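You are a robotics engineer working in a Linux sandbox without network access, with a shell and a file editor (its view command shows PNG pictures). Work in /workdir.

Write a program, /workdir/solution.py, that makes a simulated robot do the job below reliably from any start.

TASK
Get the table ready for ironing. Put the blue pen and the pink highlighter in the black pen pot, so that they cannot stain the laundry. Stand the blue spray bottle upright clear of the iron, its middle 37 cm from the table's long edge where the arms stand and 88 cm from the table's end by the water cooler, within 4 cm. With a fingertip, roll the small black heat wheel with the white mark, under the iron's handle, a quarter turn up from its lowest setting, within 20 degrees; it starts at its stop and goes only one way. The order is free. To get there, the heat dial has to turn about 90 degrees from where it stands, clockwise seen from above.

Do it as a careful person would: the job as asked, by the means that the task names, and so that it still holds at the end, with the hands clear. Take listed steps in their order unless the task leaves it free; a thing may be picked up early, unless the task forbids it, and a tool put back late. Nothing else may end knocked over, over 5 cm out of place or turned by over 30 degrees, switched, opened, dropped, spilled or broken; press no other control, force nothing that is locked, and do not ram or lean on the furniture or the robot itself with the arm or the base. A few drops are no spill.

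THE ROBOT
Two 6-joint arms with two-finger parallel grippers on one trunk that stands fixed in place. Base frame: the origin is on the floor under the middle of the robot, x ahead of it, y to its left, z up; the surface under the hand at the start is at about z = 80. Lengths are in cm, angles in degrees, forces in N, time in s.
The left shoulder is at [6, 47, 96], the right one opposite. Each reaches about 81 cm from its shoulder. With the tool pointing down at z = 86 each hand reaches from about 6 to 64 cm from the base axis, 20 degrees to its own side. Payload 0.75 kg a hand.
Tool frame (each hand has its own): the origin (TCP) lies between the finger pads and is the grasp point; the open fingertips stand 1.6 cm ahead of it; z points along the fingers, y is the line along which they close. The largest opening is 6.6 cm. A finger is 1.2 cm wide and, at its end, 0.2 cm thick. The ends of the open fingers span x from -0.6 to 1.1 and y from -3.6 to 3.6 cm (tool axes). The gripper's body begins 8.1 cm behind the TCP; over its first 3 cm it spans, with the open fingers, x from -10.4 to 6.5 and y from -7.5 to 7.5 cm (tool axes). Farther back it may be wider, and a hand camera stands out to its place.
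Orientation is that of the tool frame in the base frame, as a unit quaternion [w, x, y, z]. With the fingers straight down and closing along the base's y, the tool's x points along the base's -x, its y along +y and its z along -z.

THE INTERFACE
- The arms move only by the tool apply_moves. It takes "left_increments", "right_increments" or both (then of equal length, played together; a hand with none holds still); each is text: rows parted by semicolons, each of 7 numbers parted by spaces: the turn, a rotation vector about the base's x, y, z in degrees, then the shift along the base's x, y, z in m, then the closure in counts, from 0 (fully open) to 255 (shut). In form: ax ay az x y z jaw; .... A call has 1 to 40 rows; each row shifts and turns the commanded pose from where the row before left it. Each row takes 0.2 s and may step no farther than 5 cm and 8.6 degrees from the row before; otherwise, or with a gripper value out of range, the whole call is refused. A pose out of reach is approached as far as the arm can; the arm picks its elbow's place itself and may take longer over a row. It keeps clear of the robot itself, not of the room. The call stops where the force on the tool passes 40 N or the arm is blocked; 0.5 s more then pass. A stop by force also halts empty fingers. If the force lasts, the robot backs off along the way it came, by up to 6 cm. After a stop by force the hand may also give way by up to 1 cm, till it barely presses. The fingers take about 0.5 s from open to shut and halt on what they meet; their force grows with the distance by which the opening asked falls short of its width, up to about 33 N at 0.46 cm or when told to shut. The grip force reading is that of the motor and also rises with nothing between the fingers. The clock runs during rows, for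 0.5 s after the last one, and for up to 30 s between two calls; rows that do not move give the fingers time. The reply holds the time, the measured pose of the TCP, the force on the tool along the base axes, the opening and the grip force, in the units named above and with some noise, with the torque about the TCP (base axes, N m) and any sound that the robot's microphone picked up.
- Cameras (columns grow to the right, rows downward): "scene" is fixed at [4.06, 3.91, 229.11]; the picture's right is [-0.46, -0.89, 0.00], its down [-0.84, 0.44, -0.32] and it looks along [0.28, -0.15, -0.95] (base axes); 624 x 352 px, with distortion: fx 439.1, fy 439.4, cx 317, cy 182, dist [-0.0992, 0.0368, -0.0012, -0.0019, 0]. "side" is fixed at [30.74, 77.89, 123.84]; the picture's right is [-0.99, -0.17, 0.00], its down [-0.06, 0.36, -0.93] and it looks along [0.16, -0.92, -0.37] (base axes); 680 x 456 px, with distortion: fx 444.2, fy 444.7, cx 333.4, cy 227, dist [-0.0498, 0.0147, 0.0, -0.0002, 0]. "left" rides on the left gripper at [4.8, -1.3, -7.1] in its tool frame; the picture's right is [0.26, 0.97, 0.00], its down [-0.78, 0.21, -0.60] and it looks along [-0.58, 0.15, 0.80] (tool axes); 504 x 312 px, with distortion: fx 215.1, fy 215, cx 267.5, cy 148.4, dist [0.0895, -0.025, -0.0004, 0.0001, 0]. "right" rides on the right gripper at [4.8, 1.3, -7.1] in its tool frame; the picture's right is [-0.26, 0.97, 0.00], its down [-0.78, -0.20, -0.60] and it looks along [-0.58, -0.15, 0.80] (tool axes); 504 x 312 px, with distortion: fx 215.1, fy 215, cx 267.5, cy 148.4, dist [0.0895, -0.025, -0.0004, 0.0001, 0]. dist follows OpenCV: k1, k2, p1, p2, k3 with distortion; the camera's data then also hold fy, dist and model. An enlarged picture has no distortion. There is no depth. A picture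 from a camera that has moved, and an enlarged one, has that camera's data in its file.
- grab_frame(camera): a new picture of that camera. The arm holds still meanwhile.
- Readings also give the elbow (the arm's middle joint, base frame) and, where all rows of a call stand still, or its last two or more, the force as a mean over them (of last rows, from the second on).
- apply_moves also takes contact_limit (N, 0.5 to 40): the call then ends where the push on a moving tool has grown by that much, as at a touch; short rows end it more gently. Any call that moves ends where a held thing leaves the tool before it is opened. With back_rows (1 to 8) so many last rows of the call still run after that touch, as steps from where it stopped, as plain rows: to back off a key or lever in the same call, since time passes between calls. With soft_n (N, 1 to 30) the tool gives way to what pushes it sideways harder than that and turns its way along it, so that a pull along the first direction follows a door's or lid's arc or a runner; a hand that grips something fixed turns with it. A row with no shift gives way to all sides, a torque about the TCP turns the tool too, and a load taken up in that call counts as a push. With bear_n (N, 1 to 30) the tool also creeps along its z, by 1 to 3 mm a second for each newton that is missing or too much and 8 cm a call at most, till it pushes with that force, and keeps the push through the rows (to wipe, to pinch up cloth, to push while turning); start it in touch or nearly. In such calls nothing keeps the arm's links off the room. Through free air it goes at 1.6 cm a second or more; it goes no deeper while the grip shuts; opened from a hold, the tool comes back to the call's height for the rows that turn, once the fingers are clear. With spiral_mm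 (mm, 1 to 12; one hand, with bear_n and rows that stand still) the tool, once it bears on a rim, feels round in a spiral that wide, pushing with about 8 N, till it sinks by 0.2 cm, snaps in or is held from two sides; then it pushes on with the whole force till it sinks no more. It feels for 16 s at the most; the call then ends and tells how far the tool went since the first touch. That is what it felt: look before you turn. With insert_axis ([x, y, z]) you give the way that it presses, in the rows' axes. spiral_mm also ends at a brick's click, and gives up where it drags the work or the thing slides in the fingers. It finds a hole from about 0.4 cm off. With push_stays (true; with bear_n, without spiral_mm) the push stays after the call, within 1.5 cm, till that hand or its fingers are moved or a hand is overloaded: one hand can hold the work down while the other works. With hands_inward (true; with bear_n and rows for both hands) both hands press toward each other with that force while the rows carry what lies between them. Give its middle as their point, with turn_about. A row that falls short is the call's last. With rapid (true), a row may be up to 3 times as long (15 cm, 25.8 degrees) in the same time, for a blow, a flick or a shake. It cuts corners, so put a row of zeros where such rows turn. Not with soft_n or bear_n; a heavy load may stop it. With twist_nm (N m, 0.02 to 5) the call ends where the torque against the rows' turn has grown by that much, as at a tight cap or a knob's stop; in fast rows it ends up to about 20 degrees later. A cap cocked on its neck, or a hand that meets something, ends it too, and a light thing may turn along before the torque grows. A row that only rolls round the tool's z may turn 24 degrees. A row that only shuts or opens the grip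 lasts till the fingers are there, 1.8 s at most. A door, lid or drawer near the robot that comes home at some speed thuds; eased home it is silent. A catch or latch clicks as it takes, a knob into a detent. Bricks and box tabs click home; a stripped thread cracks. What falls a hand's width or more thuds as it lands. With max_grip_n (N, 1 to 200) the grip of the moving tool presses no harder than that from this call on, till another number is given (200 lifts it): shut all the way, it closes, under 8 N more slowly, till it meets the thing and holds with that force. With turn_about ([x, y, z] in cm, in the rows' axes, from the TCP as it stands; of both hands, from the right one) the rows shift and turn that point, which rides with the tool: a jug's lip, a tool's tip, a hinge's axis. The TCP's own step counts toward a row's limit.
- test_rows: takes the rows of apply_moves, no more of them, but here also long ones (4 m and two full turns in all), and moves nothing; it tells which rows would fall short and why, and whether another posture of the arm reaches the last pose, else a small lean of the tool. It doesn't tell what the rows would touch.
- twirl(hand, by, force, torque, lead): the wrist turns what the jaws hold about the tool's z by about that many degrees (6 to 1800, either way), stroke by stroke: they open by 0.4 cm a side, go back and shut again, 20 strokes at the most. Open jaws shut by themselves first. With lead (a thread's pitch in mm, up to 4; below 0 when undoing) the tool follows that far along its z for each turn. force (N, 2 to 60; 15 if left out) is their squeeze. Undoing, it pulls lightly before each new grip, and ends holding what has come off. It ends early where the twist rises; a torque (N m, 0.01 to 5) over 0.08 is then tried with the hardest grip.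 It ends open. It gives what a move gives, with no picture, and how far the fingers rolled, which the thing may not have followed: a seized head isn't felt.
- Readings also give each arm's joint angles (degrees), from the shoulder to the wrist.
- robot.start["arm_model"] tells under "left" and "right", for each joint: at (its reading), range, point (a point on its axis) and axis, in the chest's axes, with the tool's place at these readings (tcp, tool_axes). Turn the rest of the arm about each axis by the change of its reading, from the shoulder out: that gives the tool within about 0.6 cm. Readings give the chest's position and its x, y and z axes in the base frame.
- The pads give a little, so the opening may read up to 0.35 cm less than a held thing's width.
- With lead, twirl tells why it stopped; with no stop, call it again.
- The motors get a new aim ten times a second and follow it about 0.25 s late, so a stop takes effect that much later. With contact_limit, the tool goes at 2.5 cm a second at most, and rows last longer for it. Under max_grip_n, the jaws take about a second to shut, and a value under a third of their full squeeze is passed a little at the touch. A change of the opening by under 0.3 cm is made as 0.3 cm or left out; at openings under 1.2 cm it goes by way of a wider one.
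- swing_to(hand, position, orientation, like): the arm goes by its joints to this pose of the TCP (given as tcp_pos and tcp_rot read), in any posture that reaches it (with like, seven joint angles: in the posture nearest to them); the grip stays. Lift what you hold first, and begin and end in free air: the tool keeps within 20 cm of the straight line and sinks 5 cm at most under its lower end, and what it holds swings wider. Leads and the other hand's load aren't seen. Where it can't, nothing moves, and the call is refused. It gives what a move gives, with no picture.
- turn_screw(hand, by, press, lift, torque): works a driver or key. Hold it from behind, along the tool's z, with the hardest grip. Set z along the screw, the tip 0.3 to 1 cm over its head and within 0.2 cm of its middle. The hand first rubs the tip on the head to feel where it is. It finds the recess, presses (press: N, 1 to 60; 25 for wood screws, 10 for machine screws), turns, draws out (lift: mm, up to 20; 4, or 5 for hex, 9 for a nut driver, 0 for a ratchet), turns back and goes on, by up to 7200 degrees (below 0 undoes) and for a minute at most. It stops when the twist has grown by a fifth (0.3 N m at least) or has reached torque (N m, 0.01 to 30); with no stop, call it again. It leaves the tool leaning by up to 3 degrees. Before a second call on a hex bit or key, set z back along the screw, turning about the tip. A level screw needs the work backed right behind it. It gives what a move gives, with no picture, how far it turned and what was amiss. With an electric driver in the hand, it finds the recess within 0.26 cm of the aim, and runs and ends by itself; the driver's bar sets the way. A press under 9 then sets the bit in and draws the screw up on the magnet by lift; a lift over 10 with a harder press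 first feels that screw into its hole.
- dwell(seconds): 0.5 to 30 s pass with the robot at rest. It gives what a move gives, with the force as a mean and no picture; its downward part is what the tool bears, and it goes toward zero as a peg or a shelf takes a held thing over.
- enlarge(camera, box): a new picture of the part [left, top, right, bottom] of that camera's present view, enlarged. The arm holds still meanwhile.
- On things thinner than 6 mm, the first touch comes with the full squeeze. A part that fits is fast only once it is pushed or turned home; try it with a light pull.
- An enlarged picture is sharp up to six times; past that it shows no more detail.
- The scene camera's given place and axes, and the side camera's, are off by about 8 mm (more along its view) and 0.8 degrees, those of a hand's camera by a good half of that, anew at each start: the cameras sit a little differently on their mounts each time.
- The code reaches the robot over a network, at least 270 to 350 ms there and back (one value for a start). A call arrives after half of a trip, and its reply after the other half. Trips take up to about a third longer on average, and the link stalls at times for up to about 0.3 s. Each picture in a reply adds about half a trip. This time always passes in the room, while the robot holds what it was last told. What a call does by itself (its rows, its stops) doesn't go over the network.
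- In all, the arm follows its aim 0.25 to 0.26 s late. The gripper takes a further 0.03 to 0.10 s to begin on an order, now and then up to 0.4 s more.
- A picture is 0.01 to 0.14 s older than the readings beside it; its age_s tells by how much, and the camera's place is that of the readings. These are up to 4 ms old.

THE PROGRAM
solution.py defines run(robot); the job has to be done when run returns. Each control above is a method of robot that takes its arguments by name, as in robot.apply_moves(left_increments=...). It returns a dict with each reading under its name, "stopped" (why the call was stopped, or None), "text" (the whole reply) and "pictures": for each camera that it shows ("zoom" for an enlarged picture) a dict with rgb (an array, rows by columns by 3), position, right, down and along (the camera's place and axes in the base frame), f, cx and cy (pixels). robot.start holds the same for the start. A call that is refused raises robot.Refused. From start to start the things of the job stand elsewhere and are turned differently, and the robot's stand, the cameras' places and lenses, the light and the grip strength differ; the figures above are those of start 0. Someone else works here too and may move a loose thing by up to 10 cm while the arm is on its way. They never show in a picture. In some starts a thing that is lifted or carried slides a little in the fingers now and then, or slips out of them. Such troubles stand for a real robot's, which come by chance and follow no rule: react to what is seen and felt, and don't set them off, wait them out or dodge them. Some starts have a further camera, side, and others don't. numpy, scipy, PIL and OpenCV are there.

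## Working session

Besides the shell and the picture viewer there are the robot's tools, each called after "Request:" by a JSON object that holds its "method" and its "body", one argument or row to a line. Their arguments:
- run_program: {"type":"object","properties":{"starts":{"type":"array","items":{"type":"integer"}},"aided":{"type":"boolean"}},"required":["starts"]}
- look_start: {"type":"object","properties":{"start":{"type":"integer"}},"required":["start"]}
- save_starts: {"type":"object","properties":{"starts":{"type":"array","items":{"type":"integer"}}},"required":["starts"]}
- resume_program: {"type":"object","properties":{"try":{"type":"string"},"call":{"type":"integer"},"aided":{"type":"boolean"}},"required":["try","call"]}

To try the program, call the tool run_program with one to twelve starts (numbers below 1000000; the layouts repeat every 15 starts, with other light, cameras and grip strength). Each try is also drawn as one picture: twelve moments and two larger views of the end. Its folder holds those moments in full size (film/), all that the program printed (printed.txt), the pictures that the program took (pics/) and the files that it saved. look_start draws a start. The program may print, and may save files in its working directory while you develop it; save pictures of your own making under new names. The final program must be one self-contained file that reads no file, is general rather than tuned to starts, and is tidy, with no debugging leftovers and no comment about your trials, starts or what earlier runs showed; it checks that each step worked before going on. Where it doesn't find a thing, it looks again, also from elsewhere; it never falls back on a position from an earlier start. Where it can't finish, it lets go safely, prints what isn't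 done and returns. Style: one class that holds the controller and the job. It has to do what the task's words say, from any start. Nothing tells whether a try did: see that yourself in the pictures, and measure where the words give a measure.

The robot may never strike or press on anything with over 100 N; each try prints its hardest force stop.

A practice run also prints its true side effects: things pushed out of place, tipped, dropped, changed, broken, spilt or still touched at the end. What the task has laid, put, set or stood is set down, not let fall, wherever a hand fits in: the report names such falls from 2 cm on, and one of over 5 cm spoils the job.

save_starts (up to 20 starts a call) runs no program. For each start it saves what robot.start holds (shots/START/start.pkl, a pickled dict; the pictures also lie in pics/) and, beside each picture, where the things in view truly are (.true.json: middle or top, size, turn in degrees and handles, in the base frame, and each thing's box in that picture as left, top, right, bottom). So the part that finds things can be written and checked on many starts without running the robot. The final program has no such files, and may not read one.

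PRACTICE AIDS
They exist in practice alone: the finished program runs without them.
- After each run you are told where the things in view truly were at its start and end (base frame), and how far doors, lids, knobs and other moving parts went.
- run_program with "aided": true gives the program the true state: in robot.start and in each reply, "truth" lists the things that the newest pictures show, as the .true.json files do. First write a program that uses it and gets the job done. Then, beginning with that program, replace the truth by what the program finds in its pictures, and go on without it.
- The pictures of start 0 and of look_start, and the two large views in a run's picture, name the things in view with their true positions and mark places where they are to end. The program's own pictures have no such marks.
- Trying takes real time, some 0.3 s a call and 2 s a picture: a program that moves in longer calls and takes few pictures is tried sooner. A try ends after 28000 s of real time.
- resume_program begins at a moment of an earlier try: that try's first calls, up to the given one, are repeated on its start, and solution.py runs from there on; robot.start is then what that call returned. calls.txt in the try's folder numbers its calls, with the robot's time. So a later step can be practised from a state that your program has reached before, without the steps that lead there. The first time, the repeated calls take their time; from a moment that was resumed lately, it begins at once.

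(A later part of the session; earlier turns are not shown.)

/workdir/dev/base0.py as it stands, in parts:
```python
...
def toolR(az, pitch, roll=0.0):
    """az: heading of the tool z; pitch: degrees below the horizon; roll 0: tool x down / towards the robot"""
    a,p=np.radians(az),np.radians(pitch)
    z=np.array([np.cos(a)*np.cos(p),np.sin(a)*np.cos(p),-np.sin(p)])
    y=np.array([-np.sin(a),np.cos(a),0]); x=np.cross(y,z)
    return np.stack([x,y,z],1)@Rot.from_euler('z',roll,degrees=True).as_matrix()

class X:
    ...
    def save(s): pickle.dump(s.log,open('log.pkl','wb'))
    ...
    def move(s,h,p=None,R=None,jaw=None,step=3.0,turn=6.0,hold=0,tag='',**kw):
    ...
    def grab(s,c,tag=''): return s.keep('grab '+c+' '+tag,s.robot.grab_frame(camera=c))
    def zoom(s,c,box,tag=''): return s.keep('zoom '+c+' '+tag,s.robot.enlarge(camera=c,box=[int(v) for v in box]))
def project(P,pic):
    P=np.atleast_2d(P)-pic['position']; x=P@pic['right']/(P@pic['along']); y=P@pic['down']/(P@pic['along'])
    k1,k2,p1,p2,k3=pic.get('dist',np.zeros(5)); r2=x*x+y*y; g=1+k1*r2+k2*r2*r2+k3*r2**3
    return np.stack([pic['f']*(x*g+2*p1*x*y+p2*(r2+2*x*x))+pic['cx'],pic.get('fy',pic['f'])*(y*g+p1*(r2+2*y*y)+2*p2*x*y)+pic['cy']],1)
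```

View /workdir/runs/002_start7/film.png

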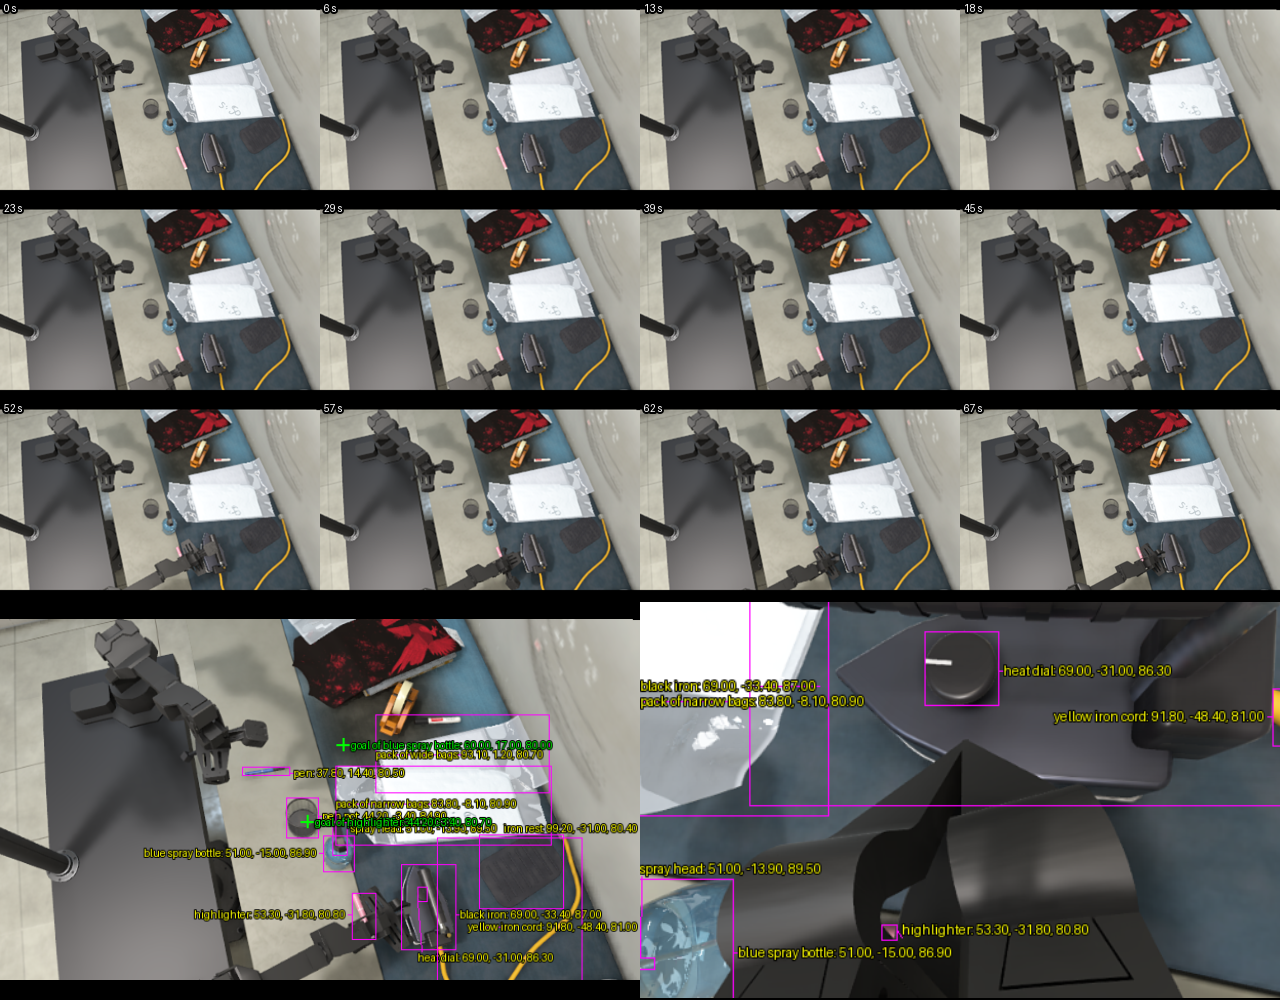

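```bash
cd /workdir; cat > dev/mos.py <<'E'
import cv2,numpy as np,sys
def mosaic(ims,cols,out,gamma=1.0,scale=1.0,labels=None):
    ims=[cv2.imread(i) if isinstance(i,str) else i for i in ims]
    if scale!=1: ims=[cv2.resize(i,None,fx=scale,fy=scale,interpolation=cv2.INTER_AREA if scale<1 else cv2.INTER_CUBIC) for i in ims]
    h=max(i.shape[0] for i in ims); w=max(i.shape[1] for i in ims)
    rows=(len(ims)+cols-1)//cols
    M=np.zeros((rows*h,cols*w,3),np.uint8)
    for k,i in enumerate(ims):
        if i.ndim==2: i=cv2.cvtColor(i,cv2.COLOR_GRAY2BGR)
        i=(255*(i/255.)**gamma).astype(np.uint8)
        if labels: cv2.putText(i,str(labels[k]),(3,14),0,0.5,(0,255,255),1)
        M[k//cols*h:k//cols*h+i.shape[0],k%cols*w:k%cols*w+i.shape[1]]=i
    cv2.imwrite(out,M)
if __name__=='__main__':
    out,cols,g,sc=sys.argv[1:5]; f=sys.argv[5:]
    mosaic(f,int(cols),out,float(g),float(sc),[x.split('/')[-1][:-4] for x in f])
E
P=runs/002_start7/pics; python dev/mos.py v/a.png 2 0.7 1 $P/00[1-4]_zoom.png; python dev/mos.py v/b.png 3 0.7 1 $P/0{06,46,49,53,57,60}_right.png $P/06[23]_zoom.png;  python dev/mos.py v/c.png 2 0.7 1 $P/0{50,54,58,61}_side.png
```

```text
(no output)
```

View /workdir/v/a.png

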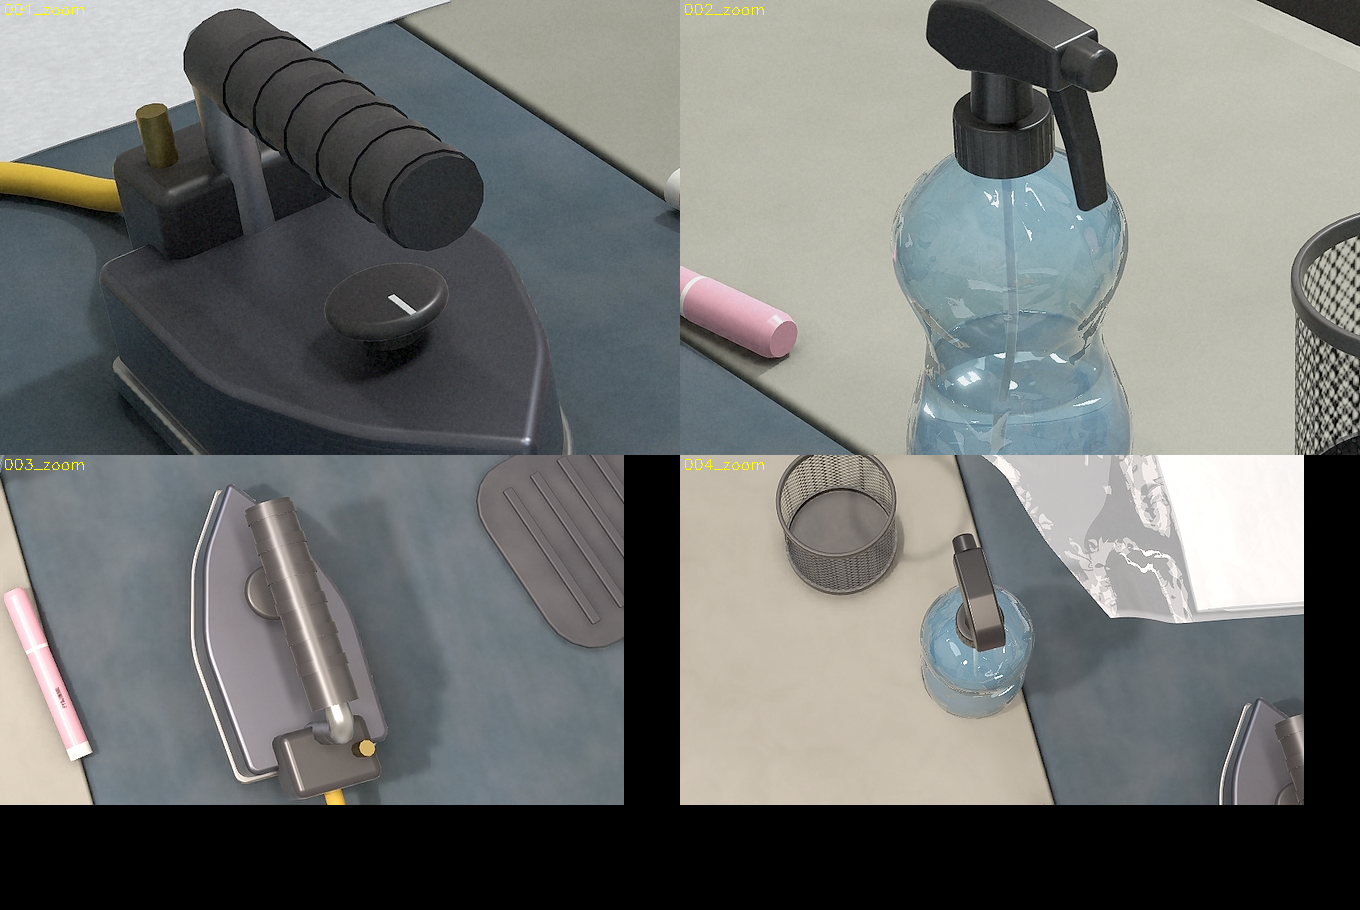

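View /workdir/v/b.png

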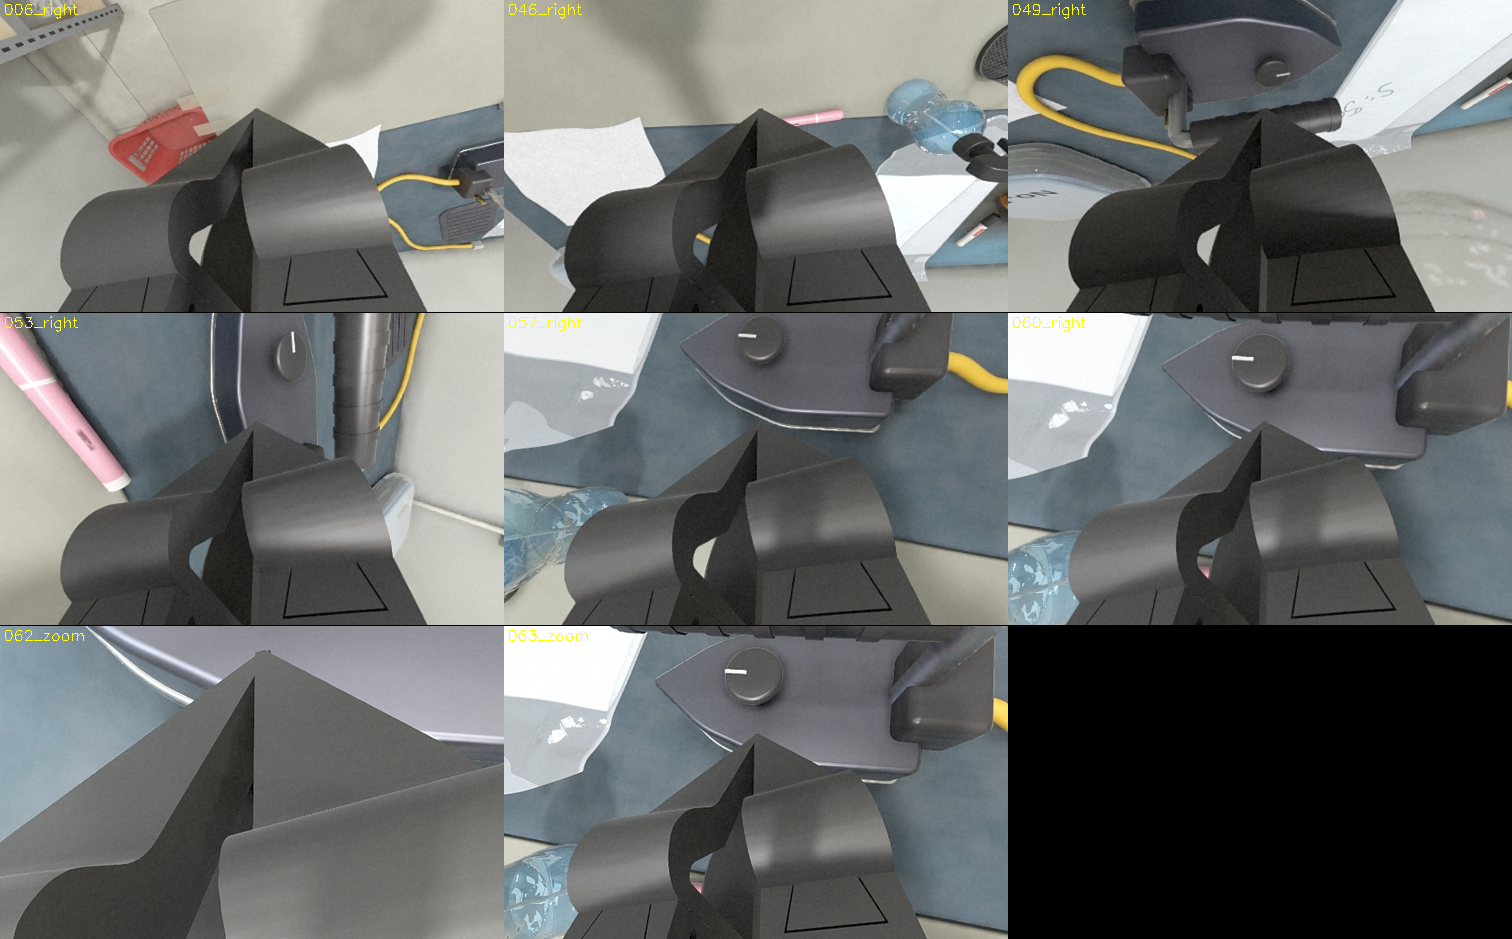

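View /workdir/v/c.png

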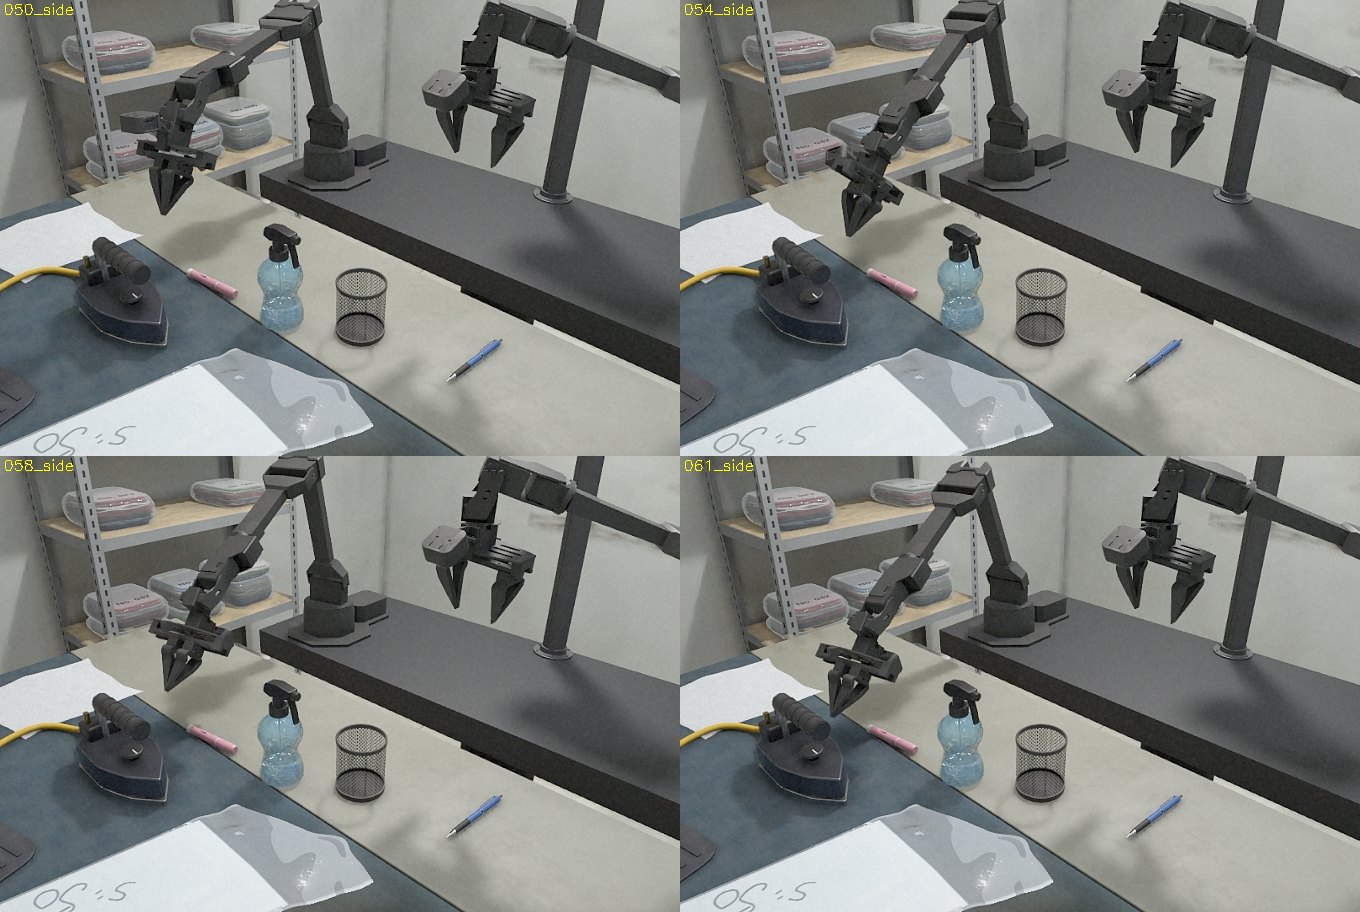

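```bash
cd /workdir; cat > dev/e2.py <<'E'
def run(robot):
    s=X(robot)
    try:
        T={t['name']:t for t in robot.start['truth']}
        B=np.array(T['blue spray bottle']['centre']); o=B-[51,-5,86.9]
        s.move('left',[22,45,112],toolR(0,90)); s.move('right',[22,-50,112],toolR(0,90))
        pic=s.grab('scene')['pictures']['scene']
        for x,y in((40,-30),(40,0),(40,30),(70,-30),(70,0),(70,30)):
            u,v=project(np.array([x,y,80.])+o,pic)[0]
            u=np.clip(u,110,514); v=np.clip(v,62,290)
            s.zoom('scene',[u-110,v-62,u+110,v+62])
        rng=np.random.default_rng(1)
        for h,sh,sg in(('right',np.array([6,-47.]),1),('left',np.array([6,47.]),-1)):
            poses=[]
            for r,a,z,p,roll in[(36,30,112,90,0),(36,30,112,90,90),(36,30,112,90,-90),(44,35,104,90,0),(52,40,104,90,0),(52,40,104,80,60),(52,40,104,80,-60),(44,35,104,70,-120),(50,35,108,60,-165),(56,35,106,45,-165),(64,35,106,35,-165),(64,20,106,45,-165),(56,20,106,45,-90),(56,35,108,60,0),(62,35,108,70,0),(56,35,106,45,90),(56,35,106,45,165),(64,25,106,35,165),(44,25,104,80,140),(44,25,95,90,0),(36,30,112,90,0)]:
                az=sg*a; P=np.r_[sh+r*np.array([np.cos(np.radians(az)),np.sin(np.radians(az))]),z]
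                s.move(h,P,toolR(az,p,roll*sg),step=4,turn=8,hold=1); s.grab(h)
            s.move(h,np.r_[sh+[16,0],112],toolR(0,90))
    finally: s.save()
E
cat dev/base0.py dev/e2.py > solution.py
```

```text
(no output)
```

Request:
{"method": "run_program", "body": {
  "starts": [3,4,13],
  "aided": true
}}

```text
start 3: the program ran to its end; ended at 152 s after 95 calls; force stops 0; side effects: none; picture: runs/003_start3/film.png
truly, at the start (base frame, cm): heat dial middle [69.0, -21.0, 86.3], turned to 0.0 degrees (shut 0.0, open 210.0); pen middle [48.5, 29.4, 80.5], turned 98.0 degrees; pen pot middle [45.2, 15.0, 84.9], turned -173.0 degrees; highlighter middle [42.8, -30.4, 80.8], turned 5.0 degrees; blue spray bottle middle [51.0, -5.0, 86.9], turned -90.0 degrees; packing table top [84.0, 17.0, 80.0], turned -90.0 degrees; strip of tape middle [36.5, -79.8, 80.0], turned -90.0 degrees; trigger middle [51.0, -1.5, 94.3], turned to -0.0 degrees (shut 0.0, open 20.0); strip of tape middle [42.5, -79.8, 80.0], turned -90.0 degrees; spray head middle [51.0, -3.9, 89.5], turned -90.0 degrees; strip of tape middle [48.5, -79.8, 80.0], turned -90.0 degrees
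truly, at the end (base frame, cm): heat dial middle [69.0, -21.0, 86.3], turned to 0.0 degrees (shut 0.0, open 210.0); pen middle [48.5, 29.4, 80.5], turned 98.0 degrees; pen pot middle [45.2, 15.0, 84.9], turned -173.0 degrees; highlighter middle [42.8, -30.4, 80.8], turned 5.0 degrees; blue spray bottle middle [51.0, -5.0, 86.9], turned -90.0 degrees; packing table top [84.0, 17.0, 80.0], turned -90.0 degrees
truly, parts that move: heat dial turns from 0 (shut) to 210 (open) degrees: 0 at the start, 0 to 0 on the way, 0 at the end; trigger turns from 0 (shut) to 20 (open) degrees: -0 at the start, -0 to -0 on the way, -0 at the end
, -119.9] stop None []
move left  t 112.8 cmd [ 46.96  18.32 108.  ] err [-0.43  0.15  0.19] rot [1.7 1.5 0.2] F [-14.7, 9.8, -8.4] w 6.6 0.2 q [35.5, 8.3, 0.0, 79.7, -0.9, 64.0, -164.3] stop None []
move left  t 114.8 cmd [ 51.87  14.88 106.  ] err [-0.08 -0.04  0.68] rot [ 1.4  0.8 -0.1] F [1.0, -2.0, 7.8] w 6.6 0.1 q [35.4, 12.6, 0.0, 82.8, -1.2, 41.1, -164.4] stop None []
move left  t 116.8 cmd [ 58.43  10.29 106.  ] err [-0.13  0.26 -0.22] rot [1.7 1.8 0.3] F [-17.9, 12.7, -5.1] w 6.6 0.2 q [35.0, 24.9, 0.0, 70.4, -0.6, 32.2, -164.7] stop None []
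move left  t 119.3 cmd [ 66.14  25.11 106.  ] err [-0.23 -0.2  -0.25] rot [0.9 1.6 0.1] F [-25.9, 9.8, -10.0] w 6.6 0.1 q [20.4, 30.2, 0.0, 57.2, -0.9, 49.5, -164.3] stop None []
move left  t 122.9 cmd [ 58.62  27.85 106.  ] err [ 0.27 -0.11 -1.77] rot [ 0.8  3.4 -0.9] F [19.9, -6.7, 2.8] w 6.6 0.1 q [19.6, 14.7, 0.0, 83.5, 1.7, 40.3, -92.1] stop None []
move left  t 126.5 cmd [ 51.87  14.88 108.  ] err [-0.23  0.14 -0.2 ] rot [-0.   0.7 -0.6] F [-18.5, 14.9, -11.4] w 6.6 0.1 q [34.8, 20.4, 0.0, 63.6, 0.8, 66.5, -0.9] stop None []
move left  t 128.4 cmd [ 56.79  11.44 108.  ] err [-1.56  0.94 -0.45] rot [-1.9 -1.7 -0.7] F [-13.2, 9.6, -5.3] w 6.6 0.0 q [34.8, 46.5, 0.0, 16.4, 0.8, 94.7, -0.6] stop None []
move left  t 132.4 cmd [ 51.87  14.88 106.  ] err [-1.11  0.87 -1.77] rot [3.1 0.2 2.3] F [18.3, -12.4, 3.5] w 6.6 0.1 q [36.6, 10.8, 0.0, 89.9, -7.5, 36.5, 97.1] stop None []
move left  t 136.0 cmd [ 51.87  14.88 106.  ] err [-1.85  0.86 -0.81] rot [4.3 3.3 0.7] F [-6.7, 3.6, -3.9] w 6.6 0.0 q [36.3, 10.8, 0.0, 86.6, -3.8, 42.8, 168.2] stop None []
move left  t 138.4 cmd [ 64.    19.95 106.  ] err [-1.9   1.03 -0.6 ] rot [3.1 3.9 1. ] F [-19.4, 8.3, -3.9] w 6.6 0.0 q [25.5, 21.8, 0.0, 74.7, -3.5, 33.2, 167.8] stop None []
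move left  t 141.4 cmd [ 45.88  28.4  104.  ] err [-1.19  0.99 -0.78] rot [4.3 2.5 0.5] F [14.2, -6.9, 1.3] w 6.6 0.0 q [25.8, 8.8, 0.0, 84.3, -2.9, 81.0, 141.3] stop None []
move left  t 146.6 cmd [45.88 28.4  95.  ] err [-1.52  1.02  0.64] rot [-2.2 -2.9  0.2] F [3.5, -1.9, 6.6] w 6.6 0.0 q [24.2, 12.2, 0.0, 94.2, 0.9, 70.0, -0.9] stop None []
move left  t 149.1 cmd [ 37.18  29.   112.  ] err [-1.25  1.13 -1.02] rot [-1.3 -0.6  0.1] F [0.7, 1.6, -10.3] w 6.6 0.0 q [28.9, -3.1, 0.0, 84.1, 0.9, 97.8, -1.0] stop None []
move left  t 152.1 cmd [ 22.  47. 112.] err [-1.07  0.87  0.47] rot [-0.9 -2.7 -0.3] F [9.7, -0.7, 9.5] w 6.6 0.1 q [-4.7, -39.4, 0.0, 111.0, 1.1, 105.8, -4.8] stop None []

start 4: the program ran to its end; ended at 152 s after 95 calls; force stops 0; side effects: none; picture: runs/003_start4/film.png
truly, at the start (base frame, cm): heat dial middle [69.0, -21.0, 86.3], turned to 0.0 degrees (shut 0.0, open 210.0); pen middle [33.5, 23.2, 80.5], turned 124.0 degrees; pen pot middle [43.5, 7.8, 84.9], turned 118.0 degrees; highlighter middle [36.4, -15.0, 80.8], turned 23.0 degrees; blue spray bottle middle [51.0, -5.0, 86.9], turned -90.0 degrees; packing table top [84.0, 17.0, 80.0], turned -90.0 degrees; strip of tape middle [36.5, -79.8, 80.0], turned -90.0 degrees; trigger middle [51.0, -1.5, 94.3], turned to -0.0 degrees (shut 0.0, open 20.0); strip of tape middle [42.5, -79.8, 80.0], turned -90.0 degrees; spray head middle [51.0, -3.9, 89.5], turned -90.0 degrees; strip of tape middle [48.5, -79.8, 80.0], turned -90.0 degrees
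truly, at the end (base frame, cm): heat dial middle [69.0, -21.0, 86.3], turned to 0.0 degrees (shut 0.0, open 210.0); pen middle [33.5, 23.2, 80.5], turned 124.0 degrees; pen pot middle [43.5, 7.8, 84.9], turned 118.0 degrees; highlighter middle [36.4, -15.0, 80.8], turned 23.0 degrees; blue spray bottle middle [51.0, -5.0, 86.9], turned -90.0 degrees; packing table top [84.0, 17.0, 80.0], turned -90.0 degrees
truly, parts that move: heat dial turns from 0 (shut) to 210 (open) degrees: 0 at the start, 0 to 0 on the way, 0 at the end; trigger turns from 0 (shut) to 20 (open) degrees: -0 at the start, -0 to -0 on the way, -0 at the end
, -120.1] stop None []
move left  t 112.9 cmd [ 46.96  18.32 108.  ] err [-0.29  0.27  0.12] rot [2.1 1.2 0.5] F [-13.6, 8.8, -7.0] w 6.6 0.0 q [35.4, 8.5, 0.0, 79.7, -1.4, 64.0, -164.1] stop None []
move left  t 114.9 cmd [ 51.87  14.88 106.  ] err [-0.08  0.12  0.55] rot [1.7 1.  0.5] F [1.2, -1.5, 7.1] w 6.6 0.1 q [35.4, 12.5, 0.0, 83.0, -1.9, 41.2, -163.5] stop None []
move left  t 116.8 cmd [ 58.43  10.29 106.  ] err [-0.32  0.32 -0.36] rot [1.9 1.9 0.5] F [-16.4, 11.1, -2.3] w 6.6 0.1 q [35.2, 24.6, 0.0, 71.0, -1.8, 32.1, -163.5] stop None []
move left  t 119.4 cmd [ 66.14  25.11 106.  ] err [-0.12 -0.08 -0.16] rot [1.4 1.7 0.5] F [-24.0, 8.1, -9.0] w 6.6 0.0 q [20.5, 30.5, 0.0, 56.5, -1.7, 50.1, -163.7] stop None []
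move left  t 123.0 cmd [ 58.62  27.85 106.  ] err [ 0.23 -0.2  -1.82] rot [ 1.1  3.9 -1. ] F [18.0, -7.2, 1.5] w 6.6 0.1 q [19.7, 14.9, 0.0, 83.2, 1.5, 41.0, -91.9] stop None []
move left  t 126.5 cmd [ 51.87  14.88 108.  ] err [-0.14  0.26  0.01] rot [-0.3  0.6 -0.8] F [-17.1, 12.5, -10.2] w 6.6 0.0 q [34.4, 20.4, 0.0, 63.3, 1.3, 66.7, -1.5] stop None []
move left  t 128.7 cmd [ 56.79  11.44 108.  ] err [-1.53  1.14 -0.04] rot [-2.5 -1.8 -0.8] F [-13.5, 10.4, -5.7] w 6.6 0.2 q [34.4, 45.7, 0.0, 17.3, 1.5, 94.2, -0.8] stop None []
move left  t 132.7 cmd [ 51.87  14.88 106.  ] err [-1.21  0.95 -1.65] rot [ 2.9 -0.1  2.6] F [16.8, -11.0, 3.2] w 6.6 0.0 q [36.6, 10.4, 0.0, 90.3, -7.9, 36.2, 97.7] stop None []
move left  t 136.2 cmd [ 51.87  14.88 106.  ] err [-1.73  1.01 -0.42] rot [4.1 2.8 1.1] F [-11.4, 8.4, -7.1] w 6.6 0.0 q [36.2, 10.4, 0.0, 86.7, -4.1, 42.5, 168.5] stop None []
move left  t 138.6 cmd [ 64.    19.95 106.  ] err [-1.75  1.03 -0.22] rot [3.3 3.6 1.4] F [-17.2, 8.1, -3.8] w 6.6 0.2 q [25.6, 22.1, 0.0, 73.7, -4.3, 34.0, 168.6] stop None []
move left  t 141.6 cmd [ 45.88  28.4  104.  ] err [-1.06  1.1  -0.86] rot [4.5 2.2 0.5] F [17.2, -7.8, 2.8] w 6.6 0.0 q [25.8, 8.8, 0.0, 84.6, -3.2, 80.5, 141.3] stop None []
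move left  t 146.8 cmd [45.88 28.4  95.  ] err [-1.6   1.01  0.56] rot [-2.5 -2.5  0.2] F [1.0, -0.8, 6.7] w 6.6 0.1 q [24.1, 12.4, 0.0, 94.2, 1.4, 70.2, -1.2] stop None []
move left  t 149.3 cmd [ 37.18  29.   112.  ] err [-1.18  1.15 -0.86] rot [-1.6 -0.3  0.1] F [1.1, 0.1, -9.3] w 6.6 0.0 q [28.6, -2.8, 0.0, 83.5, 1.3, 98.3, -1.1] stop None []
move left  t 152.3 cmd [ 22.  47. 112.] err [-1.14  1.05  0.42] rot [-1.  -3.2 -0.6] F [8.6, -0.3, 7.5] w 6.6 0.0 q [-5.9, -39.8, 0.0, 111.3, 1.4, 105.4, -6.2] stop None []

start 13: the program ran to its end; ended at 148 s after 95 calls; force stops 0; side effects: none; picture: runs/003_start13/film.png
truly, at the start (base frame, cm): heat dial middle [74.0, -21.0, 86.3], turned to 0.0 degrees (shut 0.0, open 210.0); pen middle [49.8, 29.6, 80.5], turned 44.0 degrees; pen pot middle [45.0, 10.2, 84.9], turned -14.0 degrees; highlighter middle [46.6, -14.7, 80.8], turned -153.0 degrees; blue spray bottle middle [56.0, -5.0, 86.9], turned -90.0 degrees; packing table top [89.0, 17.0, 80.0], turned -90.0 degrees; strip of tape middle [41.5, -79.8, 80.0], turned -90.0 degrees; strip of tape middle [47.5, -79.8, 80.0], turned -90.0 degrees; strip of tape middle [53.5, -79.8, 80.0], turned -90.0 degrees; trigger middle [56.0, -1.5, 94.3], turned to -0.0 degrees (shut 0.0, open 20.0); spray head middle [56.0, -3.9, 89.5], turned -90.0 degrees
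truly, at the end (base frame, cm): heat dial middle [74.0, -21.0, 86.3], turned to 0.0 degrees (shut 0.0, open 210.0); pen middle [49.8, 29.6, 80.5], turned 44.0 degrees; pen pot middle [45.0, 10.2, 84.9], turned -14.0 degrees; highlighter middle [46.6, -14.7, 80.8], turned -153.0 degrees; blue spray bottle middle [56.0, -5.0, 86.9], turned -90.0 degrees; packing table top [89.0, 17.0, 80.0], turned -90.0 degrees
truly, parts that move: heat dial turns from 0 (shut) to 210 (open) degrees: 0 at the start, 0 to 0 on the way, 0 at the end; trigger turns from 0 (shut) to 20 (open) degrees: -0 at the start, -0 to -0 on the way, -0 at the end
, 67.2, -119.9] stop None []
move left  t 109.2 cmd [ 46.96  18.32 108.  ] err [-0.48  0.23 -0.09] rot [1.8 1.2 0.3] F [-13.2, 8.0, -6.0] w 6.6 0.1 q [35.5, 8.1, 0.0, 80.6, -1.2, 63.3, -164.2] stop None []
move left  t 111.1 cmd [ 51.87  14.88 106.  ] err [-0.19  0.19  0.41] rot [1.3 1.  0.2] F [1.6, -1.9, 6.1] w 6.6 0.0 q [35.2, 12.3, 0.0, 83.7, -1.2, 40.6, -164.1] stop None []
move left  t 113.0 cmd [ 58.43  10.29 106.  ] err [-0.32  0.32 -0.36] rot [2.  1.7 0.7] F [-15.6, 11.9, -4.1] w 6.6 0.1 q [35.3, 24.5, 0.0, 71.4, -2.2, 31.6, -163.0] stop None []
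move left  t 115.5 cmd [ 66.14  25.11 106.  ] err [-0.26 -0.03 -0.22] rot [1.3 1.6 0.4] F [-22.0, 7.2, -8.6] w 6.6 0.1 q [20.4, 29.9, 0.0, 57.5, -1.3, 49.4, -164.1] stop None []
move left  t 119.0 cmd [ 58.62  27.85 106.  ] err [ 0.16  0.   -1.69] rot [ 1.2  3.5 -0.6] F [19.3, -5.7, 4.3] w 6.6 0.0 q [19.7, 14.5, 0.0, 83.6, 1.0, 40.6, -91.4] stop None []
move left  t 122.5 cmd [ 51.87  14.88 108.  ] err [-0.17  0.38 -0.01] rot [-0.2  0.5 -0.8] F [-16.6, 12.4, -8.4] w 6.6 0.0 q [34.4, 20.2, 0.0, 63.5, 1.1, 66.6, -1.4] stop None []
move left  t 124.3 cmd [ 56.79  11.44 108.  ] err [-1.52  1.23  0.01] rot [-2.2 -1.7 -0.5] F [-9.2, 6.9, -2.5] w 6.6 0.1 q [34.5, 46.9, 0.0, 14.7, 1.2, 95.8, -0.6] stop None []
move left  t 128.2 cmd [ 51.87  14.88 106.  ] err [-1.45  1.16 -1.51] rot [ 2.9 -0.4  2.6] F [15.9, -9.7, 3.7] w 6.6 0.1 q [36.7, 9.7, 0.0, 91.1, -8.3, 35.9, 98.0] stop None []
move left  t 131.8 cmd [ 51.87  14.88 106.  ] err [-1.98  1.21 -0.1 ] rot [4.  2.8 0.9] F [-13.6, 8.0, -5.9] w 6.6 0.0 q [36.1, 9.7, 0.0, 86.9, -3.6, 43.0, 168.0] stop None []
move left  t 134.0 cmd [ 64.    19.95 106.  ] err [-2.04  1.13 -0.42] rot [3.3 4.  1.1] F [-16.5, 7.7, -2.5] w 6.6 0.0 q [25.6, 21.5, 0.0, 74.9, -4.0, 33.6, 168.3] stop None []
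move left  t 137.0 cmd [ 45.88  28.4  104.  ] err [-1.42  1.19 -0.55] rot [4.5 2.2 0.5] F [13.1, -6.0, 2.1] w 6.6 0.0 q [25.9, 8.2, 0.0, 84.8, -3.2, 81.0, 141.3] stop None []
move left  t 142.2 cmd [45.88 28.4  95.  ] err [-1.82  1.32  0.58] rot [-2.5 -2.6 -0.1] F [1.5, -1.6, 5.5] w 6.6 0.1 q [23.9, 11.7, 0.0, 95.1, 1.2, 69.9, -1.6] stop None []
move left  t 144.8 cmd [ 37.18  29.   112.  ] err [-1.37  1.49 -0.74] rot [-1.7 -0.7 -0. ] F [0.5, 0.9, -7.9] w 6.6 0.0 q [28.3, -3.8, 0.0, 84.4, 1.2, 97.9, -1.6] stop None []
move left  t 147.6 cmd [ 22.  47. 112.] err [-1.4   0.92  0.5 ] rot [-0.7 -3.3 -0.5] F [7.2, -0.4, 7.2] w 6.6 0.0 q [-5.0, -40.3, 0.0, 111.4, 1.1, 105.8, -5.2] stop None []
```

```bash
cd /workdir; P=runs/003_start3/pics; ls $P | head -40 | tr '\n' ' '; python dev/mos.py v/a.png 3 1 1 $P/*_zoom.png;  python dev/mos.py v/b.png 5 0.8 0.75 $(ls $P/*_right.png | sed -n 2,21p); python - <<'E'
import cv2,numpy as np,glob
from dev.mos import mosaic
fs=sorted(glob.glob('runs/003_start3/pics/*_zoom.png'))[:2]+sorted(glob.glob('runs/003_start3/pics/*_right.png'))[4:8]
o=[]
for f in fs:
    g=np.log(cv2.imread(f).astype(np.float32).mean(2)+10)
    b=cv2.GaussianBlur(g,(0,0),2)-cv2.GaussianBlur(g,(0,0),8)
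    o.append(np.clip(128+b*6000,0,255).astype(np.uint8))
mosaic(o,3,'v/c.png')
E
```

```text
000_left.json 000_left.png 000_right.json 000_right.png 000_scene.json 000_scene.png 000_side.json 000_side.png 004_scene.json 004_scene.png 005_zoom.json 005_zoom.png 006_zoom.json 006_zoom.png 007_zoom.json 007_zoom.png 008_zoom.json 008_zoom.png 009_zoom.json 009_zoom.png 010_zoom.json 010_zoom.png 013_right.json 013_right.png 015_right.json 015_right.png 018_right.json 018_right.png 020_right.json 020_right.png 023_right.json 023_right.png 025_right.json 025_right.png 028_right.json 028_right.png 030_right.json 030_right.png 033_right.json 033_right.png 
```

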